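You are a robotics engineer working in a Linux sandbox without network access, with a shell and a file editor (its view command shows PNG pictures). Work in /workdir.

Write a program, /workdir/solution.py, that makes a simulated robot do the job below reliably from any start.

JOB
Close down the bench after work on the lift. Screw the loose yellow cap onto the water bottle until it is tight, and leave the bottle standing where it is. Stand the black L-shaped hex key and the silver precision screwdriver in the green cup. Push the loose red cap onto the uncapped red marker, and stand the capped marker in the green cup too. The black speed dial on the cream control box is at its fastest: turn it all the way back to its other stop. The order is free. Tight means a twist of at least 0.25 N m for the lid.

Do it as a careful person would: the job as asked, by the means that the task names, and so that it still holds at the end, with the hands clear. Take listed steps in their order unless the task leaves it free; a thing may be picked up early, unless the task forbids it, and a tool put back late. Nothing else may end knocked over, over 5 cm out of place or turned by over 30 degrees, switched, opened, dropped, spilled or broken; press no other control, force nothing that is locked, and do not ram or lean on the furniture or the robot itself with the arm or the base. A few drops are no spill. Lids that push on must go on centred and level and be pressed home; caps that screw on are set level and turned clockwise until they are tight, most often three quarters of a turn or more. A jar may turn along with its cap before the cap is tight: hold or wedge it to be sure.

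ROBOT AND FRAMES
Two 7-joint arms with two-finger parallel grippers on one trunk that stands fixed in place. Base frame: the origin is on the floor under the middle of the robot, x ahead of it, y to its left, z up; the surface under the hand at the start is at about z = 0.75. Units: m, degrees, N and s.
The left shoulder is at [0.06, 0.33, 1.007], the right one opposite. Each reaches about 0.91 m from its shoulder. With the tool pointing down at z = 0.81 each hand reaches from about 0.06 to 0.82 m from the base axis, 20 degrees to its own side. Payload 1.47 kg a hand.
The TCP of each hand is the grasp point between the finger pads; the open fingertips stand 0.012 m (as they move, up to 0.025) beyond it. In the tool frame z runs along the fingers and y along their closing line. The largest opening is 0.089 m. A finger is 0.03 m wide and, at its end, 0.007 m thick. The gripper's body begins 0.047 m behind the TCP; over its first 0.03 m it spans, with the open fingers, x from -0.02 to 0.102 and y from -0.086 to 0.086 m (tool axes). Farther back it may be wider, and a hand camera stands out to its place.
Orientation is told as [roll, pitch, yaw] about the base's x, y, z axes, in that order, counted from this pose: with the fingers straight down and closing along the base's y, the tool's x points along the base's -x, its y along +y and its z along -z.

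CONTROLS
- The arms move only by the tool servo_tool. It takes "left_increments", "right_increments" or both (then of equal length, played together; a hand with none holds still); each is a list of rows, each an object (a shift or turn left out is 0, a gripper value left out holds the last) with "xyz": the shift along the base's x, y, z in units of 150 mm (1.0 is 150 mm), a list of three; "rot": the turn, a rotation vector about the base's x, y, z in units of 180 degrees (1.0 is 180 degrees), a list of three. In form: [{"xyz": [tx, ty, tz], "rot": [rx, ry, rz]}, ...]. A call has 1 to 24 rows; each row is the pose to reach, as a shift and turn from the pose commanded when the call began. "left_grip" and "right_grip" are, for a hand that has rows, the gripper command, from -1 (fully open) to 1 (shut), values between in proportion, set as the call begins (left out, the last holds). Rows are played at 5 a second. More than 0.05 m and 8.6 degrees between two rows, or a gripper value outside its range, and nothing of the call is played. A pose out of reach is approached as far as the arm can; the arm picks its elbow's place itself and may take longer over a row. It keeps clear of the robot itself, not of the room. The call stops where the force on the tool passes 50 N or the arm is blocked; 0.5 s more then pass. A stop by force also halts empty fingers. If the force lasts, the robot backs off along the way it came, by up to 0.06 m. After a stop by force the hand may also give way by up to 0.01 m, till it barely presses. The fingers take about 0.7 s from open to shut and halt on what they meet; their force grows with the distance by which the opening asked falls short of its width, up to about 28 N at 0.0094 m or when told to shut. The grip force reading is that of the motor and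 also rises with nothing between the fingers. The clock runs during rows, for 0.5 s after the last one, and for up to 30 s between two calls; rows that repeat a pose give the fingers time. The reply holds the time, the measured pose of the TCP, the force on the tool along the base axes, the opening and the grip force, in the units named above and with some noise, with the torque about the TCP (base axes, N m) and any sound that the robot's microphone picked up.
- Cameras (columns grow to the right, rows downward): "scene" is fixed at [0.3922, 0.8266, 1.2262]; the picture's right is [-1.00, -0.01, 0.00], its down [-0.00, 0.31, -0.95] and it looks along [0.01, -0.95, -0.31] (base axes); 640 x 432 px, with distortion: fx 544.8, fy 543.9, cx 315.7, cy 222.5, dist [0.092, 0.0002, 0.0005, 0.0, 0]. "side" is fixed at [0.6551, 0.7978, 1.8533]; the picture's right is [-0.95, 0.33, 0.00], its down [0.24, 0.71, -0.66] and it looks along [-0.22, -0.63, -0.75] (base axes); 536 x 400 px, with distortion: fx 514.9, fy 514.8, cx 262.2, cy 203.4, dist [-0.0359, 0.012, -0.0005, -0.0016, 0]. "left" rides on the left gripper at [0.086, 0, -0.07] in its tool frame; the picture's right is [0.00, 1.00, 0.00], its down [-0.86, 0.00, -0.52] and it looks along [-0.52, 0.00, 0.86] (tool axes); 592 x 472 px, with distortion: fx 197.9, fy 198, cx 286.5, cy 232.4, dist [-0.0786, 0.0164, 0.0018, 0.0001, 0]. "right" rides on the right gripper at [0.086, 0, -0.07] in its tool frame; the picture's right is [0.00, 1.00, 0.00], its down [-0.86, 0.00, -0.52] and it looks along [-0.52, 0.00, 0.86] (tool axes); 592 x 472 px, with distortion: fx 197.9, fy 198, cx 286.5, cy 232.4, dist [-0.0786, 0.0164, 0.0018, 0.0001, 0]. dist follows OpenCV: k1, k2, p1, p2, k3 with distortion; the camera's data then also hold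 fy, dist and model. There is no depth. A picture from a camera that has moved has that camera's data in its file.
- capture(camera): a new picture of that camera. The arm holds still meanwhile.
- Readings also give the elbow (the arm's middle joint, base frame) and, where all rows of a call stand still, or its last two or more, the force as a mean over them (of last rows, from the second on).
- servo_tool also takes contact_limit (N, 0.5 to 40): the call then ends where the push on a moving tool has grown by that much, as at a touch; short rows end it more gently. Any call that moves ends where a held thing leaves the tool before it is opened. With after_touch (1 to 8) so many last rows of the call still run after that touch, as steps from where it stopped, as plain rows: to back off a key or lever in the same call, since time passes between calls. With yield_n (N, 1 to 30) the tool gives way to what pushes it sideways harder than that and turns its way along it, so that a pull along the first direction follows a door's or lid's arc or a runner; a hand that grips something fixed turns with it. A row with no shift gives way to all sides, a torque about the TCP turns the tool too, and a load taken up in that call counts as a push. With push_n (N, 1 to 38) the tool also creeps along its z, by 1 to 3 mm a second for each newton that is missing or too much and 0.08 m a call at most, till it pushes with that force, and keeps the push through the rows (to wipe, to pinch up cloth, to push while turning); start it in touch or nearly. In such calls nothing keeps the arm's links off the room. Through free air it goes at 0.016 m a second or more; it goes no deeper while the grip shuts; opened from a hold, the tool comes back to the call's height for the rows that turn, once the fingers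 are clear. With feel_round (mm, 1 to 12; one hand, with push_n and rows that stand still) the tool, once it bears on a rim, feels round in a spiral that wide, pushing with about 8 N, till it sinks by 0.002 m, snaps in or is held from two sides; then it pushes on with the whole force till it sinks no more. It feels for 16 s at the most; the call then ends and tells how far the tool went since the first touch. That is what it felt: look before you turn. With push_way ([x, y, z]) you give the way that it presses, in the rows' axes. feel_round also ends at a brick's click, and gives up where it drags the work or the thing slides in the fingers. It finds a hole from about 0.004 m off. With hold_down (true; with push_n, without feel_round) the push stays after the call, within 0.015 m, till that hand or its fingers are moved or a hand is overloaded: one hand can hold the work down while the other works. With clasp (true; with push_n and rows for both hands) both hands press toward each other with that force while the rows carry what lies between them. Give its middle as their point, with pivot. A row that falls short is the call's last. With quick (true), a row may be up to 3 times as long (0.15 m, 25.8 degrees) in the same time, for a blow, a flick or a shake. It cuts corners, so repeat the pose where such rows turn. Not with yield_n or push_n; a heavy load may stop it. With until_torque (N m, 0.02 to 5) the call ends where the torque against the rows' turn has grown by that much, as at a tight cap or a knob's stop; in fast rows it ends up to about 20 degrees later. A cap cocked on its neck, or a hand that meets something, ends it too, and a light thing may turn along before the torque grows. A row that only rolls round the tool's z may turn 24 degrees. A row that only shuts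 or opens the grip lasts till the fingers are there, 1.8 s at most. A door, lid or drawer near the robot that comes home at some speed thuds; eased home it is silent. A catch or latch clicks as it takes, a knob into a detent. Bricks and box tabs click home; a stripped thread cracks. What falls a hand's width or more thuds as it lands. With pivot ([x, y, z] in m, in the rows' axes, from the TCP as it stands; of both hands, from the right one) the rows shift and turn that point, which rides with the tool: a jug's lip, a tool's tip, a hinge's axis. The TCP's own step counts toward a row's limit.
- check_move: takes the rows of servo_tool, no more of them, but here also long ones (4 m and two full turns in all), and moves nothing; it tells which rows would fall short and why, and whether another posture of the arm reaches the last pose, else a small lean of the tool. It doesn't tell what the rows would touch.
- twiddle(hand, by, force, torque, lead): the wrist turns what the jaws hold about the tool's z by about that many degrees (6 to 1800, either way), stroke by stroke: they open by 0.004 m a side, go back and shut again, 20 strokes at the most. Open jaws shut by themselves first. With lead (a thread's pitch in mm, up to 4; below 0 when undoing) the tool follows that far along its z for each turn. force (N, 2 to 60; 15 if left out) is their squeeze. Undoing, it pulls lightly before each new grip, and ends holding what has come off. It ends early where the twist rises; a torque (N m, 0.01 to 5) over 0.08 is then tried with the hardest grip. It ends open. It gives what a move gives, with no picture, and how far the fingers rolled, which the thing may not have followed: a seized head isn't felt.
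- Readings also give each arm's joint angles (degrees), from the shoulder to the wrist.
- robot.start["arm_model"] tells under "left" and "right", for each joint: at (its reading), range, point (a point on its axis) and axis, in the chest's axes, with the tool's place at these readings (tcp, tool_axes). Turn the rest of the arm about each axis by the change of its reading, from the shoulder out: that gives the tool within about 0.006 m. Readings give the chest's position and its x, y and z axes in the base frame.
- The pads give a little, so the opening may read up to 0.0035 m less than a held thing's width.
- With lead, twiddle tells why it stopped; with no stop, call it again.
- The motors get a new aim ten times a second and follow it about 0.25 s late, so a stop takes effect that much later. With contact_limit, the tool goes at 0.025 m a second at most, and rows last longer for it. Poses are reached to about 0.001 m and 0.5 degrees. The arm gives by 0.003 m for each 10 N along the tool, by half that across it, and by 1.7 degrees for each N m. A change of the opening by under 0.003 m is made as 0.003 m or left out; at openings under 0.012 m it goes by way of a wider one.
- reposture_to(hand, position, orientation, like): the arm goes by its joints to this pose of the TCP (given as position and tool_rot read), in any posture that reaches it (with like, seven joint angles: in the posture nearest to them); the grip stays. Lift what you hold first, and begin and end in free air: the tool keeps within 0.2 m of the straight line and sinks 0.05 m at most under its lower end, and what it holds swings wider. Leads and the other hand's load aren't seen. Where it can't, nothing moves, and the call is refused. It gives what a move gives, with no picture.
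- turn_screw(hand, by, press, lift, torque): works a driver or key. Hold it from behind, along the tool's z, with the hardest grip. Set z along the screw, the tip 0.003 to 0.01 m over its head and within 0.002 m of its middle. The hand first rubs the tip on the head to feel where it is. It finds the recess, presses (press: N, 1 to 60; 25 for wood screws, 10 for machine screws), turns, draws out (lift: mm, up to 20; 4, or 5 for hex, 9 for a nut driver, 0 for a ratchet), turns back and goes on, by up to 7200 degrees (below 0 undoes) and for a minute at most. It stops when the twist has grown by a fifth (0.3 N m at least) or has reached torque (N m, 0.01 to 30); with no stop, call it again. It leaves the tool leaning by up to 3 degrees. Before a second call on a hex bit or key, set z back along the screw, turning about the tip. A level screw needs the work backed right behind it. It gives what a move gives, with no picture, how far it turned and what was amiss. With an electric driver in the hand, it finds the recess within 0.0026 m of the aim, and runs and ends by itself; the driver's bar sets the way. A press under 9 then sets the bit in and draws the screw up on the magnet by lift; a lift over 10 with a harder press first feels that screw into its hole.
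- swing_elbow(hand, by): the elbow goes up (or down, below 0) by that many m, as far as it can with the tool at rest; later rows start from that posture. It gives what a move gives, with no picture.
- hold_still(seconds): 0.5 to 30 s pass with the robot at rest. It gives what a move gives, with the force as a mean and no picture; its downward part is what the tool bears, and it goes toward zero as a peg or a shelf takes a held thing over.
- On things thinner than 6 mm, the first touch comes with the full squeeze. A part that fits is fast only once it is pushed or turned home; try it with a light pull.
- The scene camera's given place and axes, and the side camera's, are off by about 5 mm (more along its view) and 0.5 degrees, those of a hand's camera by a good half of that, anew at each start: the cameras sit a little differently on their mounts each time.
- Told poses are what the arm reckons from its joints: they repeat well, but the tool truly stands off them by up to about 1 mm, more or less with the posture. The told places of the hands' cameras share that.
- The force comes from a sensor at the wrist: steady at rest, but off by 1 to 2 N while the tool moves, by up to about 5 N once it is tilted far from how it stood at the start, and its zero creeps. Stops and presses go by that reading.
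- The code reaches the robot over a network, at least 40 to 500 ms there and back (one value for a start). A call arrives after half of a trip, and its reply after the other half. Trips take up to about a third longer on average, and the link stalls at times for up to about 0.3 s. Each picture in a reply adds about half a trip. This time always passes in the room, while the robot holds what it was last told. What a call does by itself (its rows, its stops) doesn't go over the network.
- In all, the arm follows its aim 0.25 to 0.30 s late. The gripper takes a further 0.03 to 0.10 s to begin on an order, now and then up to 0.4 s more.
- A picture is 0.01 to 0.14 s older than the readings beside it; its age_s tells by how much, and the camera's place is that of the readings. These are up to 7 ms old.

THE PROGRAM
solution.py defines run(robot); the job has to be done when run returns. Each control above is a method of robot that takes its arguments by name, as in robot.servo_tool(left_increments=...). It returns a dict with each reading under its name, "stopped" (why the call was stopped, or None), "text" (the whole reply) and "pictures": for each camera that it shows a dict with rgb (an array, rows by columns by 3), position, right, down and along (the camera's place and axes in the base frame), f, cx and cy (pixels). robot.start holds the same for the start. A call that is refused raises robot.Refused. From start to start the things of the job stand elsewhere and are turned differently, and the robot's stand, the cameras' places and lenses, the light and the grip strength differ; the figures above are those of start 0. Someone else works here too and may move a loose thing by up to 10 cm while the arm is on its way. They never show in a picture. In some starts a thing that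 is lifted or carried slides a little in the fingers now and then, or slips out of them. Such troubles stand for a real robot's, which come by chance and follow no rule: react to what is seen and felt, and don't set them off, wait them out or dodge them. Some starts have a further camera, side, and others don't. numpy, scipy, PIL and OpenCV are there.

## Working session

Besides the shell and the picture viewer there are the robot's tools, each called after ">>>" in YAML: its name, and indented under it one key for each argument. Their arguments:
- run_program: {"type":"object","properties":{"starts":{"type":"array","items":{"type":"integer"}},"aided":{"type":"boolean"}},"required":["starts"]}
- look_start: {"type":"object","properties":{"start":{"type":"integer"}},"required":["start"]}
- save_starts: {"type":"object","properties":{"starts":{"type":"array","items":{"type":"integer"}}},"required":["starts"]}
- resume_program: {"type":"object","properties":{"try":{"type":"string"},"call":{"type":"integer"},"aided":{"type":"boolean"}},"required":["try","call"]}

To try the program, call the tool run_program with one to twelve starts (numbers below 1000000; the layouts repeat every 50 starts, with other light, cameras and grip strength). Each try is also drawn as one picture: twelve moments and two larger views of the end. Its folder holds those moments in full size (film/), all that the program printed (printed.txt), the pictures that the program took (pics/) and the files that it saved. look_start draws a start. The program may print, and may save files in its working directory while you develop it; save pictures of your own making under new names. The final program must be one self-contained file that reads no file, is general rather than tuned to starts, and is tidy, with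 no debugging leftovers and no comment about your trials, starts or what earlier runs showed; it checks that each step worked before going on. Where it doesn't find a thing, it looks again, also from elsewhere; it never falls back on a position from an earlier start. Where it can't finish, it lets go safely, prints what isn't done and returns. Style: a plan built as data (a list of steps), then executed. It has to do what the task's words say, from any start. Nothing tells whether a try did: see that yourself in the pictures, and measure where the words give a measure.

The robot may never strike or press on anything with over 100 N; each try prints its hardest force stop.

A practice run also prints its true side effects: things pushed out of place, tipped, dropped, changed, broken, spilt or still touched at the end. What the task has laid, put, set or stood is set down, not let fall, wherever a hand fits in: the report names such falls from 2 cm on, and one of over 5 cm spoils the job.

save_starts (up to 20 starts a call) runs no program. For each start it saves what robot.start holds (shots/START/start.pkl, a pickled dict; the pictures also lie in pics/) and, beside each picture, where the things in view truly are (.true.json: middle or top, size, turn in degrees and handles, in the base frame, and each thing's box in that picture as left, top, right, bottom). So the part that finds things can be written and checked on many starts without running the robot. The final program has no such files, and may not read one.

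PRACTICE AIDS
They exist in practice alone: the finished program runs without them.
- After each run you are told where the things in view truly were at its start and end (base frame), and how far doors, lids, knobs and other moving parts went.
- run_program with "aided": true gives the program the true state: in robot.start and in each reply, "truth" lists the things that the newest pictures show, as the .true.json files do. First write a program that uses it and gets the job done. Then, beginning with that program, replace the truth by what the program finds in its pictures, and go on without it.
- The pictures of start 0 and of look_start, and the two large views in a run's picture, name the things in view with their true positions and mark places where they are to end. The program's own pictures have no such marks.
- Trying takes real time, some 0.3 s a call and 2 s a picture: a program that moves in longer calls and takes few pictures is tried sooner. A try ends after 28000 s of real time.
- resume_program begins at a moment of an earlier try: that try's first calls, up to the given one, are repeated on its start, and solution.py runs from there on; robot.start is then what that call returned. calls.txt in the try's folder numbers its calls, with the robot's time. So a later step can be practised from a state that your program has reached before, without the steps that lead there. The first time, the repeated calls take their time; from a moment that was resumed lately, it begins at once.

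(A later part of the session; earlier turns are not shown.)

```bash
cd /workdir && cat src/g_job.py
```

```text
# ---------------------------------------------------------------- the job

TIGHT, TIGHTEN_TO = 0.28, 0.4           # N m on the lid


class Job(Handler):
    """The steps of the job. Each can be begun again after a Trouble."""

    def __init__(self, robot):
        super().__init__(robot)
        self.holder, self.lid_is_on, self.dial, self.spots = None, False, -DIAL_SWING, {}

    # ---- the bottle

    def over_neck(self, sides, rise=0.0):
        """Upright tool poses with the fingers round the lid as it sits on the bottle."""
        height = LID_SEAT + 0.003 + UPRIGHT_HOLDS["lid"][0] + fingertip(WIDTHS["lid"]) + rise
        return tool(self.things["bottle"][:3, 3] + height * Z, sides)

    def bottle_holds(self, hand):
        """Tool poses that hold the bottle from the side, the best first."""
        sides, lean, height = self.random.uniform((-180, 78, 0.108), (180, 90, 0.124), (700, 3)).T
        poses = tool(self.things["bottle"][:3, 3] + height[:, None] * Z, sides, lean) @ pose(-0.006 * Z)
        space, turner = self.space(hand, [OTHER[hand]], FULL_OPEN), self.rig.arms[OTHER[hand]]
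        merits = space.merits(poses) + 0.5 * space.merits(poses @ pose(-0.075 * Z))
        turning = self.over_neck(np.arange(-180.0, 180.0, 30.0))
        postures, comfort = turner.solve(turning)
        turning_arm = np.concatenate([turner.link_spheres(postures)[comfort.argmax()],
                                      moved_spheres(turning, gripper_spheres(0.04)[:7]).reshape(-1, 4)])
        best = best_first(merits, 60 if comfort.max() > 0 else 0)
        if len(best):
            room = least_gap(space.arm.link_spheres(space.arm.solve(poses[best])[0]), turning_arm)
            merits[best] += np.where(room > 0.02, 15 * np.minimum(room, 0.1), -np.inf) + 3 * min(comfort.max(), 0.35)
        best = best[best_first(merits[best], 8)]
        return poses[best], merits[best]

    def hold_bottle(self, hand):
        for _ in range(4):
            last, holds = self.locate("bottle"), self.bottle_holds(hand)[0]
            befores = holds @ pose(-0.075 * Z)
            k = self.go(hand, shifted(befores, 0.12 * Z), FULL_OPEN, lambda k: np.array([befores[k], holds[k]]))
            if k is None:
                break
            for goal in (befores[k], holds[k]):
                views = [self.look(hand)]
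                self.notice_changes(views, "bottle")
                T = self.refit_bottle(views)
                if T is None or apart("bottle", last, T) > 0.015:
                    break
                goal = shifted(goal, (T - last)[:3, 3])
                if self.line(hand, goal, step=0.005, contact_limit=4.0):
                    break
            else:
                self.holder = hand
                self.fingers(hand, 2 * BOTTLE_RADIUS + 0.006)
                self.fingers(hand, 0.0)
                if abs(self.rig.opening(hand) - 2 * BOTTLE_RADIUS) < 0.007:
                    return
                self.free_bottle()
        raise Trouble("found no way to hold the bottle")

    def refit_bottle(self, views):
        """Finds the bottle by its neck where that is near and plain to see, else by all of it."""
        T, match = settle_on_bench(SHAPES["neck"], self.things["bottle"], self.without_others(views, "bottle"))
        if match < SHAPES["neck"].least_match:
            return self.refit("bottle", views)
        self.things["bottle"] = T
        return T

    def free_bottle(self):
        if self.holder:
            hand, self.holder = self.holder, None
            self.fingers(hand, FULL_OPEN)
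            self.line(hand, self.rig.pose(hand) @ pose(-0.075 * Z), step=0.02)

    def seats(self, grip, rise):
        """Tool poses that have the lid level over the neck, turned every way."""
        return (shifted(self.things["bottle"], (BOTTLE_HEIGHT + rise) * Z) @ turn(Z, np.arange(0.0, 360.0, 5.0))
                @ np.linalg.inv(grip))

    def seat_lid(self, hand):
        """Sets the held lid level on the neck and lets go of it."""
        holder = OTHER[hand]
        seats = self.seats(self.held[hand][1], 0.02)
        across = abs(seats[:, :3, 0] @ self.rig.pose(holder)[:3, 1])
        best = best_first(self.space(hand).merits(seats) + 2 * across, 8)
        if self.go(hand, seats[best], onward=lambda k: shifted(seats[best[k]], -0.03 * Z)[None]) is None:
            raise Trouble("found no way to bring the lid to the bottle")
        for rise in (0.003, 0.003, None, 0.003, 0.003, None):
            views = [self.look(hand), self.look(holder)]
            if self.refit_bottle(views) is None:
                raise Trouble("lost sight of the bottle")
            self.refit_load(hand, views, "bottle")
            lid, neck = self.carried(hand), self.things["bottle"][:3, 3]
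            level = frame(neck + (BOTTLE_HEIGHT + (rise or 0.003)) * Z, Z, lid[:3, 0]) @ np.linalg.inv(self.held[hand][1])
            self.line(hand, level, step=0.004, contact_limit=3.0)
            if rise is None:
                self.shift(hand, -0.015 * Z, step=0.0012, contact_limit=3.0)
                if self.carried(hand)[2, 3] < TABLE + BOTTLE_HEIGHT - 0.004:
                    self.lid_is_on = True
                    return self.release(hand)
                self.shift(hand, 0.006 * Z)
        raise Trouble("the lid does not sink onto the neck")

    def screw_lid(self, hand):
        """Turns the lid clockwise, in strokes, until it takes the torque."""
        for _ in range(4):
            starts = self.over_neck(np.arange(-180.0, 180.0, 5.0))
            postures, comfort = self.rig.arms[hand].solve(starts)
            best = best_first(np.where(comfort > 0.03, -postures[:, 6], -np.inf), 24)[::3]
            k = self.go(hand, shifted(starts[best], 0.025 * Z), WIDTHS["lid"] + 0.012, lambda k: starts[best[k]][None])
            if k is None or self.line(hand, starts[best[k]], step=0.005, contact_limit=4.0):
                raise Trouble("found no way to grip the lid on the bottle")
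            self.fingers(hand, 0.0)
            if abs(self.rig.opening(hand) - WIDTHS["lid"]) > 0.004:
                self.lid_is_on = False
                raise Trouble("the lid is not on the neck")
            twist, at_rest = 0.0, self.rig.moment(hand)[2]
            while twist < TIGHT and self.rig.joints(hand)[6] < np.radians(130):
                T = self.rig.pose(hand)
                rows = turned(T, T[:3, 3], Z, -np.arange(8.0, min(161.0, 165 - np.degrees(self.rig.joints(hand)[6])), 8.0))
                stopped = self.play(hand, rows, push_n=6.0, until_torque=TIGHTEN_TO)
                twist = abs(self.rig.moment(hand)[2] - at_rest)
                if stopped:
                    break
            sunk = starts[0, 2, 3] - self.rig.pose(hand)[2, 3]
            self.release(hand)
            self.shift(hand, 0.03 * Z)
            if twist >= TIGHT:
                return sunk
        raise Trouble("the lid does not get tight")

    def close_bottle(self):
        self.locate("bottle")
        holders = [OTHER[self.carrier("lid")]] if self.carrier("lid") else HANDS
        holder = max(holders, key=lambda hand: max(self.bottle_holds(hand)[1], default=-np.inf) + 0.5 * SIDE[hand])
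        hand = OTHER[holder]
        if not self.lid_is_on and not self.carrier("lid"):
            self.take("lid", [hand], lambda hand, grip: 0.3 * self.space(hand, ["lid", holder], WIDTHS["lid"]).merits(
                self.seats(grip, 0.0)).max())
        self.park(hand)
        self.hold_bottle(holder)
        if not self.lid_is_on:
            self.seat_lid(hand)
            self.loose.remove("lid")
        self.screw_lid(hand)
        self.things["closed bottle"] = self.things.pop("bottle")
        self.loose[self.loose.index("bottle")] = "closed bottle"
        self.free_bottle()

    # ---- the dial

    def dial_strokes(self, hand, count=500):
        """Paths along which the fingers, astride the dial's bar, turn it past its slow stop; the best first."""
        box, random = self.things["box"], self.random
        lean, back = random.uniform(-15, 52, count), random.choice((0.0, 180.0), count, p=(0.8, 0.2))
        rolls = random.uniform(-22, 22, (2, count)) * random.choice((0.0, 0.5, 1.0), count)
        part = np.linspace(0, 1, 22)[:, None]
        sides = bearing(box[:3, 0]) + self.dial + part * (DIAL_SWING + 13 - self.dial) + back
        paths = np.swapaxes(straddle(at(box, (0, 0, DIAL_TOP - 0.005)), sides, lean, rolls[0] + part * (rolls[1] - rolls[0]),
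                                     0.018, TABLE + DIAL_TOP - 0.0125), 0, 1)
        space = self.space(hand, [OTHER[hand]], 0.02)
        merits = -0.08 * abs(rolls).max(0) - 0.01 * abs(lean - 15) - back / 180
        for poses in (paths[:, 0], paths[:, 7], paths[:, 14], paths[:, -1], shifted(paths[:, 0], 0.04 * Z)):
            usable = np.isfinite(merits)
            merits[usable] += space.merits(poses[usable], 0.003) / 5
        best = best_first(merits, 6)
        return paths[best], merits[best], abs(rolls).max(0)[best]

    def read_dial(self, hand):
        """Looks at the box from where the hand is; False if it is not where it was or the dial can't be read."""
        last, view = self.things["box"], self.look(hand)
        box = self.refit("box", [view])
        angle = None if box is None else dial_angle(box, view)
        self.dial = self.dial if angle is None else angle
        return angle is not None and np.linalg.norm((box - last)[:3, 3]) < 0.012

    def turn_dial(self):
        for _ in range(4):
            last = self.locate("box")
            hand, (paths, _, rolls) = max(((hand, self.dial_strokes(hand)) for hand in HANDS),
                                          key=lambda choice: max(choice[1][1], default=-np.inf))
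            self.park(OTHER[hand])
            k = self.go(hand, shifted(paths[:, 0], 0.04 * Z), 0.03, lambda k: paths[k])
            if k is None:
                break
            planned = self.dial
            if not self.read_dial(hand) or abs(self.dial - planned) > 10:
                continue
            path, roll = self.things["box"] @ np.linalg.inv(last) @ paths[k], np.radians(rolls[k])
            self.line(hand, shifted(path[0], 0.02 * Z), 0.02)
            if not self.line(hand, path[0], step=0.003, contact_limit=3.0):
                self.fingers(hand, DIAL_WIDTH * np.cos(roll) + 0.011 * np.sin(roll) + 0.0015)
                self.play(hand, path[1:], until_torque=0.3)
                self.dial = DIAL_SWING
                self.release(hand, 0.011)
            self.shift(hand, 0.04 * Z)
            self.fingers(hand, 0.04)
            if self.read_dial(hand) and self.dial > DIAL_SWING - 7:
                return
        raise Trouble("the dial did not get to its slow stop")

    # ---- the marker

    def meetings(self, marker_hand, cap_hand, count=2500):
        """Poses of the two hands in free air with the cap home on the marker, the best first."""
        grips = [np.linalg.inv(self.held[hand][1]) for hand in (marker_hand, cap_hand)]
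        side, rise, spin, askew = self.random.uniform((15, 5, -180, -25), (165, 70, 180, 25), (count, 4)).T
        axes = heading(side * SIDE[cap_hand]) * np.cos(np.radians(rise))[:, None] + np.sin(np.radians(rise))[:, None] * Z
        points = self.random.uniform((0.42, -0.18, 0.88), (0.56, 0.18, 1.12), (count, 3))
        joint = frame(points, axes, X)
        cameras = [bearing(at(grip, self.mounts[marker_hand][:3, 3])) for grip in grips]
        quarter = cameras[0] - cameras[1] + self.random.choice((-90.0, 90.0), count) + askew
        markers = joint @ turn(Z, spin) @ pose(-BARREL_END * Z) @ grips[0]
        caps = joint @ turn(Z, spin + quarter) @ grips[1]
        merits = -0.02 * abs(askew) - 4 * points[:, 2] - 1.5 * markers[:, 2, 2]
        for hand, poses in ((marker_hand, markers), (cap_hand, caps), (cap_hand, shifted(caps, 0.05 * axes))):
            usable = np.isfinite(merits)
            merits[usable] += self.space(hand, [OTHER[hand], "marker", "cap"]).merits(poses[usable], 0.035)
        best = best_first(merits, 60)
        if len(best):
            arms = [np.concatenate([moved_spheres(poses[best], gripper_spheres(WIDTHS["cap"])),
                                    self.rig.arms[hand].link_spheres(self.rig.arms[hand].solve(poses[best])[0])], 1)
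                    for hand, poses in ((marker_hand, markers), (cap_hand, caps))]
            room = least_gap(*arms)
            merits[best] += np.where(room > 0.008, 100 * np.minimum(room, 0.025), -np.inf)
        best = best[best_first(merits[best], 5)]
        return markers[best], caps[best], axes[best]

    def aim_cap(self, marker_hand, cap_hand, gap):
        """Looks at both with both hands, then holds the cap in line, its mouth that far before the tip."""
        views = [self.look(marker_hand), self.look(cap_hand)]
        for hand in (marker_hand, cap_hand):
            name = self.held[hand][0]
            if self.refit_load(hand, views) < 0.7 * SHAPES[name].least_match:
                raise Trouble(f"the {name} is not to be seen in the hand")
            fit = refine(SHAPES[name], self.carried(hand), self.without_others(views, name), (X, Y, Z), blurs=(0.8,))
            self.held[hand] = name, np.linalg.inv(self.rig.pose(hand)) @ fit
        marker, cap = self.carried(marker_hand), self.carried(cap_hand)
        aimed = frame(at(marker, (0, 0, MARKER_LENGTH + gap)), marker[:3, 2], cap[:3, 0])
        self.line(cap_hand, aimed @ np.linalg.inv(self.held[cap_hand][1]), step=0.01)
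        return np.linalg.norm(np.cross((aimed - cap)[:3, 3], marker[:3, 2]))

    def push_cap(self, marker_hand, cap_hand):
        """Slides the cap over the tip and presses it; True if it has gone home."""
        way = -self.carried(marker_hand)[:3, 2]
        self.rig.heard = ""
        self.shift(cap_hand, 0.036 * way, step=0.003, contact_limit=3.0)
        self.play(cap_hand, self.rig.pose(cap_hand)[None], push_n=22.0, feel_round=4.0, push_way=way.tolist())
        gap = at(np.linalg.inv(self.carried(marker_hand)) @ self.carried(cap_hand), (0, 0, 0))[2] - BARREL_END
        return gap < 0.002 or ("snap" in self.rig.heard and gap < 0.008)

    def cap_marker(self):
        places = {name: self.poses().get(name) if self.carrier(name) else self.locate(name) for name in ("marker", "cap")}
        cap_hand = self.carrier("cap") or OTHER.get(self.carrier("marker")) or (
            "left" if places["cap"][1, 3] > places["marker"][1, 3] else "right")
        marker_hand = OTHER[cap_hand]
        for name, hand in (("marker", marker_hand), ("cap", cap_hand)):
            if not self.carrier(name):
                self.take(name, [hand])
        markers, caps, axes = self.meetings(marker_hand, cap_hand)
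        self.park(cap_hand)
        k = self.go(marker_hand, markers)
        if k is None or self.go(cap_hand, shifted(caps[k], 0.06 * axes[k])[None], onward=lambda _: caps[k][None]) is None:
            raise Trouble("found no way to bring cap and marker together")
        for _ in range(3):
            for gap in (0.012, 0.006, 0.006):
                if self.aim_cap(marker_hand, cap_hand, gap) < 0.001 and gap < 0.01:
                    break
            if self.push_cap(marker_hand, cap_hand):
                return self.keep_capped_marker(marker_hand, cap_hand)
            self.shift(cap_hand, 0.05 * axes[k], step=0.01)
        raise Trouble("the cap does not go home")

    def keep_capped_marker(self, marker_hand, cap_hand):
        """Lets go with the hand that has the worse way to the cup."""
        grips = {marker_hand: self.held[marker_hand][1], cap_hand: self.held[cap_hand][1] @ pose(-BARREL_END * Z)}
        keeper = max(HANDS, key=lambda hand: self.cup_merit("capped marker", hand, grips[hand]) + (hand == cap_hand))
        self.loose = [name for name in self.loose if name not in ("marker", "cap")] + ["capped marker"]
        self.held = {keeper: ("capped marker", grips[keeper])}
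        self.release(OTHER[keeper], 0.02)
        self.line(OTHER[keeper], self.rig.pose(OTHER[keeper]) @ pose(-0.06 * Z), step=0.02)

    # ---- the cup

    def stances_in_cup(self, name, upward, count, gaps, spread):
        """Poses, in the cup's frame, of the thing standing on its floor and leaning toward its wall."""
        shape, random = SHAPES[name], self.random
        length, radius = shape.outline[:, 2].max(), WIDTHS[name] / 2
        foot = length if upward < 0 else 0.0
        reach = min(length, CUP_HEIGHT - CUP_FLOOR)
        wall = CUP_FOOT + (CUP_RIM - CUP_FOOT) * reach / CUP_HEIGHT - radius - random.uniform(*gaps, count)
        feet = heading(random.uniform(0, 360, count)) * spread * np.sqrt(random.random((count, 1)))
        axes = heading(random.uniform(0, 360, count)) * wall[:, None] + reach * Z - feet
        T = frame(feet, upward * axes, X) @ turn(Z, random.uniform(0, 360, count)) @ pose(-foot * Z)
        return shifted(T, Z * (CUP_FLOOR - apply(T, shape.outline)[..., 2].min(-1, keepdims=True)))

    def cup_spots(self, name, upward):
        """Where the thing can be lowered into the cup past what is in it already, with the merit of each."""
        key = (name, upward, len(self.in_cup))
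        if key not in self.spots:
            spots = self.stances_in_cup(name, upward, 4000, (0.0045, 0.009), 0.02)
            tilt = np.degrees(np.arccos(abs(spots[:, 2, 2])))
            spots, tilt = spots[(tilt > 5) & (tilt < 20)], tilt[(tilt > 5) & (tilt < 20)]
            spheres = moved_spheres(spots, SHAPES[name].spheres[::2])
            inner = CUP_FOOT - 0.001 + (CUP_RIM - CUP_FOOT) * spheres[..., 2] / CUP_HEIGHT
            room = np.where(spheres[..., 2] < CUP_HEIGHT, inner - np.linalg.norm(spheres[..., :2], axis=-1), 1.0)
            merits = np.where((room - spheres[..., 3]).min(-1) > 0.003, -0.03 * tilt, -np.inf)
            for other, T in self.in_cup.items():
                inside = moved_spheres(T, SHAPES[other].spheres[::2])
                inside = inside[inside[:, 2] > 0.012]
                gaps = np.min([least_gap(spheres + (0, 0, rise, 0), inside) for rise in np.arange(0, 0.14, 0.02)], 0)
                merits += 150 * np.minimum(gaps, 0.008) - 2 * (gaps < 0.001)
            best = best_first(merits, 500)
            self.spots[key] = spots[best], merits[best]
        return self.spots[key]

    def cup_goals(self, name, hand, grip):
        """Tool poses that stand the thing in the cup, and the merit of each."""
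        cup = self.locate("cup")
        spots, merits = self.cup_spots(name, 1.0 if np.linalg.inv(grip)[2, 3] > SHAPES[name].middle[2] else -1.0)
        goals = cup @ spots @ np.linalg.inv(grip)
        space = self.space(hand, [name, "marker", "cap", OTHER[hand]], WIDTHS[name] + 0.01, loaded=False)
        merits = merits + space.merits(goals)
        usable = np.isfinite(merits)
        merits[usable] += 0.3 * space.merits(shifted(goals[usable], self.cup_lift() * Z))
        return goals, merits

    def cup_merit(self, name, hand, grip):
        return self.cup_goals(name, hand, grip)[1].max(initial=-np.inf)

    def cup_lift(self):
        """From how far above its place a thing is lowered."""
        return 0.018 + max([CUP_HEIGHT] + [apply(T, SHAPES[name].outline)[:, 2].max() for name, T in self.in_cup.items()])

    def find_in_cup(self, name, views, hint):
        """The thing's pose in the cup's frame, or None if the views don't show it there."""
        shape, cup = SHAPES[name], self.things["cup"]
        wall = apply(cup, SHAPES["cup"].outline)
        views = self.without_others(views, name, "cup")
        for view in views:
            view.seen = view.seen & (1 - view.cover([wall]) | view.cover([wall[len(wall) // 2:]]))
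        tried = cup @ self.stances_in_cup(name, np.sign(hint[2, 2]), 120, (0.0, 0.002), CUP_FOOT - 0.004)
        starts = [cup @ hint] + sorted(tried, key=lambda T: -match_of(shape, T, views, 2.5))[:2]
        fits = [refine(shape, T, views, (X, Y), (X, Y) if shape.round else (X, Y, Z)) for T in starts]
        match, T = max(((match_of(shape, T, views), T) for T in fits), key=lambda pair: pair[0])
        return np.linalg.inv(cup) @ T if match > 0.2 else None

    def aim_over_cup(self, hand):
        """Brings the load over the cup and looks with both hands; gives the tool pose that stands it."""
        name, lift, goal = self.held[hand][0], self.cup_lift() * Z, None
        for _ in range(4):
            goals, merits = self.cup_goals(name, hand, self.held[hand][1])
            if goal is not None:
                shift, spin = difference(goal, goals)
                away = np.linalg.norm(shift, axis=1) / 0.02 + np.linalg.norm(spin, axis=1) / 0.3
                merits = merits - 0.7 * away
            best = best_first(merits, 18)[::3]
            if goal is not None and len(best) and away[best[0]] < 2:
                self.line(hand, shifted(goals[best[0]], lift), step=0.02)
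                return goals[best[0]]
            self.park(OTHER[hand])
            k = self.go(hand, shifted(goals[best], lift), onward=lambda k: between(shifted(goals[best[k]], lift), goals[best[k]]))
            if k is None:
                return None
            goal = goals[best[k]]
            mouth = at(self.things["cup"], (0, 0, CUP_HEIGHT + 0.03))
            views = [self.watch(OTHER[hand], mouth, (25, 60), (0.14, 0.28), goal[:3, 1]), self.look(hand)]
            views = [view for view in views if view]
            if self.refit("cup", views) is None:
                goal = None
            self.refit_load(hand, views, "cup")
        raise Trouble("could not take aim at the cup")

    def stand_in_cup(self, name):
        for _ in range(4):
            hand = self.carrier(name) or self.take(name, HANDS, lambda hand, grip: self.cup_merit(name, hand, grip))
            goal = self.aim_over_cup(hand)
            if goal is None:
                self.set_down(hand)
                continue
            hover, cup = self.rig.pose(hand), self.things["cup"]
            if not self.line(hand, shifted(goal, 0.015 * Z), step=0.005, contact_limit=3.0):
                self.line(hand, shifted(goal, -0.004 * Z), step=0.0015, contact_limit=2.0)
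            arrived = self.rig.pose(hand)[2, 3] < goal[2, 3] + 0.01
            if arrived and match_of(SHAPES["cup"], cup, self.without_others([self.look(hand)], "cup")) > 0.5:
                spot = self.in_cup[name] = np.linalg.inv(cup) @ self.carried(hand)
                self.release(hand, 0.01)
                self.line(hand, hover, step=0.02)
                return self.check_in_cup(name, hand, spot)
            self.line(hand, hover, step=0.02)
            self.spots = {}
        raise Trouble(f"the {name} does not go down into the cup")

    def check_in_cup(self, name, hand, spot):
        self.park(OTHER[hand])
        mouth = at(self.things["cup"], (0, 0, CUP_HEIGHT))
        view = self.watch(hand, mouth, (0, 25), (0.09, 0.16)) or self.look(hand)
        self.refit("cup", [view])
        found = self.find_in_cup(name, [view], spot) if "cup" in self.things else None
        if found is not None:
            self.in_cup[name] = found

    # ---- between the steps

    def recover(self):
        self.free_bottle()

    def let_go(self):
        for hand in list(self.held):
            self.set_down(hand)

    def withdraw(self):
        for hand in HANDS:
            self.park(hand)


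@dataclass
class Step:
    title: str
    action: str
    arguments: tuple = ()
    after: str = ""


PLAN = [
    Step("screw the lid onto the bottle", "close_bottle"),
    Step("turn the speed dial to slow", "turn_dial"),
    Step("stand the hex key in the cup", "stand_in_cup", ("key",)),
    Step("push the cap onto the marker", "cap_marker"),
    Step("stand the marker in the cup", "stand_in_cup", ("capped marker",), after="push the cap onto the marker"),
    Step("stand the screwdriver in the cup", "stand_in_cup", ("screwdriver",)),
]


def attempt(title, action, *arguments):
    try:
        action(*arguments)
        return True
    except Trouble as trouble:
        print(f"{title}: {trouble}")
        return False


def run(robot):
    job, done = Job(robot), set()
    attempt("look over the bench", job.survey)
    for step in PLAN * 2:
        if step.title in done or (step.after and step.after not in done):
            continue
        for _ in range(3):
            if attempt(step.title, getattr(job, step.action), *step.arguments):
                done.add(step.title)
                break
            attempt("get free", job.recover)
        else:
            attempt("let go", job.let_go)
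    attempt("withdraw", job.withdraw)
    for step in PLAN:
        print(("done: " if step.title in done else "NOT done: ") + step.title)
```

```bash
cd /workdir && cat dev/debug.py dev/off.py dev/fake.py dev/exp_head.py dev/t1.py dev/t2.py; ls runs runs/011*
```

```text
# ================================================================ DEV ONLY
import pickle as _pk, time as _time, functools as _ft, traceback as _tb
_D = dict(n=0, truth={}, job=None, depth=0, t0=_time.time(), ncall=0, pend=[])
_TN = {'cup': 'plastic cup', 'bottle': 'water bottle', 'closed bottle': 'water bottle', 'box': 'speed dial', 'lid': 'lid',
       'marker': 'permanent marker', 'capped marker': 'permanent marker', 'cap': 'marker cap',
       'screwdriver': 'precision screwdriver', 'key': 'hex key'}
_log = open('log.txt', 'w')
def _p(*a):
    j = _D['job']; t = j.rig.state.get('t', 0) if j else 0
    print('%3d %5.0f' % (_D['ncall'], t), ' ' * _D['depth'] + ' '.join(str(x) for x in a), file=_log, flush=True)
def _r(v, k=1000, d=1): return np.round(np.asarray(v, float) * k, d).tolist()
def _centre(name, T):
    if name == 'box': return at(T, (0, -0.0027, 0.054))
    if name == 'capped marker': return at(T, (0, 0, 0.059))
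    if name in ('bottle', 'closed bottle'): return at(T, (0, 0, 0.1065))
    return at(T, SHAPES[name].middle)
def _err(name, T):
    t = _D['truth'].get(_TN[name])
    if T is None: return 'None (true %s)' % (t and t['centre'])
    s = 'at %s' % _r(_centre(name, T), 1000, 0)
    if t:
        s += ' err %s' % _r(_centre(name, T) - t['centre'])
        if name == 'box': s += ' head %.1f dialyaw %s' % (bearing(T[:3, 0]), t.get('now'))
        elif SHAPES[name].has_heading(T) and abs(T[2, 2]) < 0.3:
            s += ' dyaw %.1f' % ((bearing(T[:3, 2]) - t['yaw'] - {'key': 180, 'screwdriver': 0}.get(name, 90) + 180) % 360 - 180)
        else: s += ' tilt %.0f/%s' % (np.degrees(np.arccos(min(1, abs(T[2, 2])))), t.get('tilt'))
    return s
def _flush():
    j = _D['job']
    for n, view in _D['pend']:
        im = cv2.resize(view.rgb.astype(np.uint8)[..., ::-1], None, fx=2, fy=2, interpolation=cv2.INTER_CUBIC)
        for name, T in j.poses().items():
            for piece in pieces_of(name, T):
                if view.depth(piece).min() > 0.01:
                    h = cv2.convexHull(np.round(np.clip(view.project(piece) * 2 + 0.5, -4000, 4000) * 16).astype(np.int32))
                    cv2.polylines(im, [h], True, (255, 0, 255), 1, cv2.LINE_AA, 4)
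        cv2.imwrite('o%03d.jpg' % n, im, [cv2.IMWRITE_JPEG_QUALITY, 85])
    _D['pend'] = []
_call = Rig.call
def _call2(self, name, **k):
    if name != 'capture' and _D['job'] and _D['pend']: _flush()
    before = {h: self.pose(h) for h in HANDS}
    _D['ncall'] += 1
    r = _call(self, name, **k)
    for t in r.get('truth', []) if name == 'capture' else []: _D['truth'][t['name']] = t
    if name == 'servo_tool':
        h = 'left' if 'left_increments' in k else 'right'
        opts = {a: b for a, b in k.items() if 'increments' not in a}
        if r['stopped'] or r.get('heard') or 'out of reach' in r['text'] or set(opts) - {'contact_limit', h + '_grip'} or opts.get(h + '_grip') == 1:
            _p('  .', h[0], len(k[h + '_increments']), 'rows', {a: np.round(b, 2).tolist() for a, b in opts.items()}, '->', _r(self.pose(h)[:3, 3]), 'op', _r(self.opening(h)),
               'F', r[h + '_ft_force'], 'M', r[h + '_moment'], str(r['stopped'])[:40], r.get('heard', ''), [str(v)[:110] for a, v in r.items() if 'out of reach' in a])
    return r
Rig.call = _call2
def _wrap(cls, name, after=None, enter=True):
    f = getattr(cls, name)
    def w(s, *a, **k):
        _D['job'] = s
        if enter: _p(name, *[x for x in a if isinstance(x, (str, float))])
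        _D['depth'] += enter
        try: r = f(s, *a, **k)
        except Trouble as e:
            if enter: _p('TROUBLE', e)
            raise
        finally: _D['depth'] -= enter
        if after: after(s, r, *a)
        return r
    setattr(cls, name, w)
_stance = Bench.stance
def _stance2(s, hand, picture):
    r = _stance(s, hand, picture); n = picture['n'] = _D['ncall'] + (900 if _D['ncall'] == 0 and hand == 'right' else 0)
    d = {k: v for k, v in s.__dict__.items() if k not in ('rig', 'first_pictures', 'first_stances', 'spots')}
    _pk.dump(dict(job=d, state={k: v for k, v in s.rig.state.items() if k not in ('pictures', 'text')}, stance=r, truth=dict(_D['truth'])), open('s%03d.pkl' % n, 'wb'))
    return r
Bench.stance = _stance2
_wrap(Bench, 'view', lambda s, v, h, p, *a: _D['pend'].append((p['n'], v)), False)
def _after_survey(s, r):
    for n in s.loose: _p('  found', n, _err(n, s.poses().get(n)))
    _p('  clutter', len(s.clutter), 'top', np.round(s.top, 2).tolist()); _pk.dump(s.clutter, open('clutter.pkl', 'wb'))
_wrap(Bench, 'survey', _after_survey)
_wrap(Bench, 'refit', lambda s, r, n, v: _p('refit', n, _err(n, r)), False)
_wrap(Job, 'refit_bottle', lambda s, r, v: _p('neck', _err('bottle', r)), False)
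_wrap(Bench, 'refit_load', lambda s, r, h, *a: _p('load', s.held[h][0], 'match %.2f' % r, _err(s.held[h][0], s.carried(h)), 'grip', _r(s.held[h][1][:3, 3]), _r(s.held[h][1][:3, 2], 1, 2)), False)
_wrap(Bench, 'go', lambda s, r, h, g, *a: r is None and _p('NO ROUTE', h, len(g)), False)
_wrap(Job, 'read_dial', lambda s, r, h: _p('dial', r, s.dial), False)
_wrap(Job, 'aim_cap', lambda s, r, *a: _p('aim moved %.1f' % (1e3 * r)), False)
_wrap(Job, 'find_in_cup', lambda s, r, n, *a: _p('in cup', n, _err(n, None if r is None else s.things['cup'] @ r)), False)
_wrap(Job, 'screw_lid', lambda s, r, h: _p('sunk', r))
for _n in ('take', 'close_in', 'set_down', 'close_bottle', 'hold_bottle', 'seat_lid', 'turn_dial', 'cap_marker', 'push_cap', 'keep_capped_marker',
           'stand_in_cup', 'aim_over_cup', 'check_in_cup', 'recover', 'let_go', 'withdraw'):
    if hasattr(Job, _n): _wrap(Job, _n)
_run = run
def run(robot):
    try: _run(robot)
    except Exception:
        _p(_tb.format_exc()); print(_tb.format_exc()[-900:])
    _flush(); _p('END wall %.0f cpu %.0f' % (_time.time() - _D['t0'], _time.process_time()))
"""Offline: rebuild the job and its views from the pickles of a dev run."""
import sys,pickle,json,glob,time
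exec(''.join(open(f).read() for f in sorted(glob.glob('src/[a-z]_*.py'))))
exec(open('dev/exp_head.py').read())
def load(f): return pickle.load(open(f,'rb'))
S0=load('shots/0/start.pkl')
def rundir(r): return glob.glob('runs/%03d_*'%r)[0]
def job_at(r,*ns):
    """job as it was at the last of the looks, and the views"""
    ds=[load(rundir(r)+'/s%03d.pkl'%n) for n in ns]; d=ds[-1]
    class R: start={**S0,**d['state']}
    job=Job(R); job.__dict__.update(d['job']); job.rig.state.update(d['state'])
    job.truth={}
    for x in ds: job.truth.update(x['truth'])
    return job,[job.view(*x['stance']) for x in ds]
def centre(name,T):
    if name=='box': return at(T,(0,-0.0027,0.054))
    if name=='capped marker': return at(T,(0,0,0.059))
    if 'bottle' in name or name=='neck': return at(T,(0,0,0.1065))
    return at(T,SHAPES[name].middle)
_TN.update({'capped marker':'permanent marker','closed bottle':'water bottle','neck':'water bottle'})
def err(job,name,T):
    t=job.truth.get(_TN[name]); return None if t is None or T is None else mm(centre(name,T)-t['centre'])
def cue_image(v):
    m=v.cues(); im=np.zeros(v.rgb.shape,np.float32)
    for k,c in(('steel',(110,110,110)),('pale',(145,145,145)),('red',(0,0,255)),('yellow',(0,255,255)),('green',(0,200,0)),('blue',(255,60,0))): im+=m[k][...,None]*np.array(c)
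    im[v.backed==0]=im[v.backed==0]*0.7+(60,50,0); im[v.seen==0]=im[v.seen==0]*0.5+(80,0,80); return im.clip(0,255).astype(np.uint8)
def tile(v,items,size=380,cue=False,focus=0,pad=25):
    """crop round items[focus] with all items=(name,T) drawn"""
    im=cue_image(v) if cue else v.rgb[...,::-1].astype(np.uint8)
    p=v.project(apply(items[focus][1],SHAPES[items[focus][0]].outline)); p=np.clip(p,0,v.rgb.shape[1::-1]); c=(p.min(0)+p.max(0))/2; s=np.ptp(p,axis=0).max()+2*pad; k=size/s
    M=np.array([[k,0,size/2-k*c[0]],[0,k,size/2-k*c[1]]]); im=cv2.warpAffine(im,M,(size,size),flags=cv2.INTER_CUBIC)
    for j,(n,T) in enumerate(items):
        for piece in pieces_of(n,T):
            if v.depth(piece).min()>0.01:
                q=v.project(piece)@M[:,:2].T+M[:,2]; cv2.polylines(im,[cv2.convexHull(np.round(np.clip(q,-4000,4000)*16).astype(np.int32))],True,[(255,0,255),(255,255,0),(0,255,0)][j%3],1,cv2.LINE_AA,4)
    return im
def sheet(ims,n=4,out='dev/m.png'):
    ims=list(ims)
    while len(ims)%n: ims.append(ims[0]*0)
    cv2.imwrite(out,np.vstack([np.hstack(ims[k:k+n]) for k in range(0,len(ims),n)]))
"""Kinematic stand-in for the robot, with true poses in place of pictures: tests the planning only."""
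import sys,pickle,json,glob,time,traceback
exec(''.join(open(f).read() for f in sorted(glob.glob('src/[a-z]_*.py'))))
S0=pickle.load(open('shots/0/start.pkl','rb'))
def truth_of(i):
    th={}
    for f in glob.glob(f'shots/{i}/pics/*.true.json'):
        for t in json.load(open(f))['things']: th[t['name']]=t
    return th
def lay(n,c,y,rest=0):
    c=np.array([c[0],c[1],0.]); R=SHAPES[n].rests[rest]
    if n=='key':
        T=shifted(turn(Z,y+180)@R,c+0.045*heading(y)-0.0155*heading(y+90))
        return T if rest or T[:3,0]@heading(y+90)>0 else lay(n,c,y,1)
    if n=='marker': return shifted(turn(Z,y+90)@R,c-0.059*heading(y+90))
    if n=='screwdriver': return shifted(turn(Z,y)@R,c-0.083*heading(y))
    if n=='box': return shifted(turn(Z,6.)@R,c+(0,0.0027,0))
    return shifted(R,c)
def layout(i):
    rng=np.random.default_rng(i)
    if i<30:
        th=truth_of(i); off=np.array(th['marker cap']['centre'][:2])-(0.37,0.261)
    else: off=np.array([rng.choice([-.05,0,.05]),rng.choice([0,-.05,-.1])])
    W={n:lay(n,np.array(p)+off,-90) for n,p in dict(marker=(.449,.1),cap=(.37,.261),lid=(.65,-.1),box=(.742,.097)).items()}
    clutter=np.concatenate([block('',(x+off[0]-.024,x+off[0]+.024),(y+off[1]-.024,y+off[1]+.024),(TABLE+.015,TABLE+h)).spheres[:,:3] for x,y,h in((.65,.3,.075),(.73,.315,.09),(.81,.3,.11))])
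    if i<30:
        for n,t in dict(cup='plastic cup',bottle='water bottle',key='hex key',screwdriver='precision screwdriver').items(): W[n]=lay(n,th[t]['centre'],th[t]['yaw'])
    else:
        for n,(x0,x1,y0,y1),g in(('bottle',(.36,.58,-.22,.24),.03),('cup',(.4,.6,-.1,.35),.026),('key',(.34,.58,.02,.52),.025),('screwdriver',(.35,.6,-.38,-.08),.025)):
            while True:
                T=lay(n,rng.uniform((x0,y0),(x1,y1))+off,rng.uniform(-180,180))
                pts=np.concatenate([apply(V,SHAPES[m].spheres[:,:3]) for m,V in W.items()]+[clutter])[:,:2]
                if cKDTree(pts).query(apply(T,SHAPES[n].spheres[:,:3])[:,:2])[0].min()>g+0.008: break
            W[n]=T
    return W,clutter
class Fake:
    class Refused(Exception): pass
    def __init__(self):
        self.start=dict(S0); self.arms={h:Arm(S0,h) for h in HANDS}; self.q={h:np.radians(S0[h+'_joint angles']) for h in HANDS}
        self.op={h:FULL_OPEN for h in HANDS}; self.n=self.rows=0; self.width=0; self.twist=0; self.start.update(self.read()); self.worst=0
    def T(self,h): return self.arms[h].forward(self.q[h][None])[0][0]
    def read(self,stopped=None):
        r={'stopped':stopped}
        for h in HANDS:
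            r[h+'_position'],r[h+'_tool_rot']=pose_to_reading(self.T(h)); r[h+'_opening']=self.op[h]; r[h+'_joint angles']=np.degrees(self.q[h]); r[h+'_moment']=[0,0,0.44*(self.twist>265)]
        return r
    def capture(self,camera): return {'pictures':S0['pictures']}
    def hold_still(self,seconds): return self.read()
    def servo_tool(self,**k):
        self.n+=1; h='left' if 'left_increments' in k else 'right'; T0=last=self.T(h); arm=self.arms[h]
        if h+'_grip' in k: self.op[h]=(1-k[h+'_grip'])/2*FULL_OPEN or self.width
        for row in k[h+'_increments']:
            T=pose(T0[:3,3]+0.15*np.array(row['xyz']),Rotation.from_rotvec(np.pi*np.array(row['rot'])).as_matrix()@T0[:3,:3]); self.rows+=1
            a,b=difference(last,T); assert np.linalg.norm(a)<0.05 and np.degrees(np.linalg.norm(b))<8.6,('row too long',a,b); last=T
            q,e=arm.approach(self.q[h][None],T[None],4); self.q[h]=np.clip(q[0],arm.low,arm.high)
            err=np.linalg.norm(difference(self.T(h),T)[0])+.3*np.linalg.norm(difference(self.T(h),T)[1])
            if err>0.003 and not self.worst: self.worst=1; print('   SHORT',h,np.degrees(q[0]).round(),[f.name for f in traceback.extract_stack()[3:-2]])
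            if 'push_n' in k and 'until_torque' in k:
                self.twist+=8
                if self.twist>265: return self.read('torque')
        return self.read()
def stub(robot,W,clutter,log):
    def survey(s):
        if s.top is None:
            s.first_views=None; s.lookout_stances(LOOKOUTS[0]); s.lookout_stances(LOOKOUTS[1]); s.top=1; s.things=dict(W); s.clutter=clutter
    Bench.survey=survey; Bench.stance=lambda s,h,p:None; Bench.look=lambda s,h:1; Bench.refit=lambda s,n,v:s.things[n]; Bench.notice_changes=lambda *a:0
    Bench.refit_load=lambda *a:1.0; Job.refit_bottle=lambda s,v:s.things['bottle']; Bench.without_others=lambda s,v,*a:v
    Job.read_dial=lambda s,h:True; Job.find_in_cup=lambda s,n,v,h:h
    g=globals(); g['match_of']=lambda *a:1.0; g['refine']=lambda sh,T,*a,**k:T
    def wrap(cls,name,before=None,after=None):
        f=ORIG.setdefault(name,getattr(cls,name))
        def w(s,*a,**k):
            if before: before(s,*a)
            r=f(s,*a,**k)
            if after: after(s,r,*a)
            return r
        setattr(cls,name,w)
    def setw(w): robot.width=w
    wrap(Handler,'close_in',lambda s,h,n,g:setw(WIDTHS[n]),lambda s,r,h,n,g:log.append('%s:%s%d/%.0f'%(n[:4],h[0],np.degrees(np.arccos(min(1,-s.rig.pose(h)[2,2]))),1e3*s.space(h,[n]).hand_gaps(s.rig.pose(h)))))
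    wrap(Job,'hold_bottle',lambda *a:setw(0.062),lambda s,r,h:log.append('hold:%s%d'%(h[0],bearing(s.rig.pose(h)[:3,2]))))
    wrap(Job,'screw_lid',lambda *a:setw(0.032)); wrap(Handler,'set_down',lambda s,h:log.append('RELAY'))
    wrap(Job,'dial_strokes',None,lambda s,r,h:len(r[0]) and log.append('dial:%s%d,%d'%(h[0],np.degrees(np.arccos(-r[0][0,0,2,2])),r[2][0])))
    wrap(Job,'aim_over_cup',None,lambda s,r,h:r is not None and log.append('cup:%s%d/%.0f'%(h[0],np.degrees(np.arccos(-r[2,2])),1e3*s.space(h,loaded=False,opening=s.rig.opening(h)+.01).hand_gaps(r))))
    wrap(Bench,'watch',None,lambda s,r,*a:r is None and log.append('NOWATCH'))
ORIG={}
if __name__=='__main__':
    import io,contextlib
    for i in eval(sys.argv[1]):
        W,clutter=layout(i); robot=Fake(); log=[]; stub(robot,W,clutter,log); t0=time.time(); out=io.StringIO()
        with contextlib.redirect_stdout(out): run(robot)
        print(i,'%.0fs %dc %dr'%(time.time()-t0,robot.n,robot.rows),' '.join(log))
        for l in dict.fromkeys(out.getvalue().splitlines()):
            if not l.startswith('done'): print('    ',l)
        sys.stdout.flush()


def _lay(n,t):
    c=np.array([t['centre'][0],t['centre'][1],0.]); y=t.get('yaw',0); R=SHAPES[n].rests[0]
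    if n=='key':
        for R in SHAPES[n].rests:
            T=shifted(turn(Z,y+180)@R,c+0.045*heading(y)-0.0155*heading(y+90))
            if T[:3,0]@heading(y+90)>0: return T
    if n=='marker': return shifted(turn(Z,y+90)@R,c-0.059*heading(y+90))
    if n=='screwdriver': return shifted(turn(Z,y)@R,c-0.083*heading(y))
    if n=='box': return shifted(turn(Z,6.)@R,c+(0,0.0027,0))
    return shifted(R,c)
_TN = {'cup': 'plastic cup', 'bottle': 'water bottle', 'box': 'speed dial', 'lid': 'lid','marker': 'permanent marker', 'cap': 'marker cap','screwdriver': 'precision screwdriver', 'key': 'hex key'}
def from_truth(job,truth):
    th={t['name']:t for t in truth}
    for n,k in _TN.items():
        if k in th and not job.carrier(n): job.things[n]=_lay(n,th[k])
    return th
def mm(v): return np.round(np.asarray(v)*1000,1).tolist()
exec(open('dev/off.py').read())
ims=[]
j0,_=job_at(11,207,208); held0=dict(j0.held)
for ns in((207,208),(210,211),(213,214),(219,220),(222,223),(225,226),(231,232),(237,238),(247,248),(250,251),(256,257),(259,260),(262,263)):
    job,views=job_at(11,*ns); job.held=dict(held0); job.things['bottle']=_lay('bottle',job.truth['water bottle']); o=[]
    for h,n in(('right','marker'),('left','cap')):
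        e0=err(job,n,job.carried(h)); t=time.time(); m=job.refit_load(h,views); o+=[n,e0,'->',err(job,n,job.carried(h)),round(m,2)]
    held0=dict(job.held); print(ns,*o,'%.1fs'%(time.time()-t))
    if ns[0] in(207,213,237,247):
        for v in job.without_others(views,'cap','marker'): ims+=[tile(v,[('cap',job.carried('left')),('marker',job.carried('right'))],pad=50,cue=c) for c in(0,1)]
sheet(ims)
exec(open('dev/fake.py').read().split("if __name__")[0])
i=int(sys.argv[1]); W,clutter=layout(i); robot=Fake(); log=[]; stub(robot,W,clutter,log)
go=Bench.go; cnt=[0]
def go2(s,h,goals,*a,**k):
    q=np.degrees(s.rig.joints(h)).round(); r=go(s,h,goals,*a,**k)
    print([f.name for f in traceback.extract_stack()[-4:-1] if f.name!='w'][-1],h,r,len(goals),q.astype(int).tolist(),'->',np.degrees(s.rig.joints(h)).round().astype(int).tolist() if r is not None else np.degrees(s.rig.arms[h].solve(goals)[0][:2]).round().tolist() if len(goals) else '')
    if r is None:
        cnt[0]+=1
        if cnt[0]>int(sys.argv[2]): sys.exit()
    return r
Bench.go=go2
run(robot)
runs:
003_start0
004_start0
005_start0
006_start0
007_start0
008_start0
009_start0
010_start0
011_start0
012_start0
013_start0
014_start1
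014_start2
014_start3
014_start4
015_start10
015_start11
015_start12
015_start5
015_start6
015_start7
015_start8
015_start9

runs/011_start0:
calls.txt
clutter.pkl
film
film.png
log.txt
o000.jpg
o003.jpg
o006.jpg
o008.jpg
o010.jpg
o013.jpg
o016.jpg
o023.jpg
o026.jpg
o032.jpg
o033.jpg
o035.jpg
o036.jpg
o038.jpg
o039.jpg
o050.jpg
o053.jpg
o056.jpg
o058.jpg
o060.jpg
o063.jpg
o071.jpg
o075.jpg
o078.jpg
o085.jpg
o089.jpg
o092.jpg
o095.jpg
o097.jpg
o101.jpg
o104.jpg
o111.jpg
o115.jpg
o118.jpg
o121.jpg
o129.jpg
o132.jpg
o135.jpg
o138.jpg
o145.jpg
o148.jpg
o155.jpg
o158.jpg
o161.jpg
o164.jpg
o172.jpg
o173.jpg
o177.jpg
o183.jpg
o185.jpg
o188.jpg
o195.jpg
o198.jpg
o207.jpg
o208.jpg
o210.jpg
o211.jpg
o213.jpg
o214.jpg
o219.jpg
o220.jpg
o222.jpg
o223.jpg
o225.jpg
o226.jpg
o231.jpg
o232.jpg
o234.jpg
o235.jpg
o237.jpg
o238.jpg
o247.jpg
o248.jpg
o250.jpg
o251.jpg
o256.jpg
o257.jpg
o259.jpg
o260.jpg
o262.jpg
o263.jpg
o274.jpg
o275.jpg
o279.jpg
o285.jpg
o289.jpg
o292.jpg
o300.jpg
o301.jpg
o306.jpg
o312.jpg
o315.jpg
o317.jpg
o319.jpg
o321.jpg
o323.jpg
o325.jpg
o900.jpg
pics
printed.txt
s000.pkl
s003.pkl
s006.pkl
s008.pkl
s010.pkl
s013.pkl
s016.pkl
s023.pkl
s026.pkl
s032.pkl
s033.pkl
s035.pkl
s036.pkl
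s038.pkl
s039.pkl
s050.pkl
s053.pkl
s056.pkl
s058.pkl
s060.pkl
s063.pkl
s071.pkl
s075.pkl
s078.pkl
s085.pkl
s089.pkl
s092.pkl
s095.pkl
s097.pkl
s101.pkl
s104.pkl
s111.pkl
s115.pkl
s118.pkl
s121.pkl
s129.pkl
s132.pkl
s135.pkl
s138.pkl
s145.pkl
s148.pkl
s155.pkl
s158.pkl
s161.pkl
s164.pkl
s172.pkl
s173.pkl
s177.pkl
s183.pkl
s185.pkl
s188.pkl
s195.pkl
s198.pkl
s207.pkl
s208.pkl
s210.pkl
s211.pkl
s213.pkl
s214.pkl
s219.pkl
s220.pkl
s222.pkl
s223.pkl
s225.pkl
s226.pkl
s231.pkl
s232.pkl
s234.pkl
s235.pkl
s237.pkl
s238.pkl
s247.pkl
s248.pkl
s250.pkl
s251.pkl
s256.pkl
s257.pkl
s259.pkl
s260.pkl
s262.pkl
s263.pkl
s274.pkl
s275.pkl
s279.pkl
s285.pkl
s289.pkl
s292.pkl
s300.pkl
s301.pkl
s306.pkl
s312.pkl
s315.pkl
s317.pkl
s319.pkl
s321.pkl
s323.pkl
s325.pkl
s900.pkl
solution.py
```

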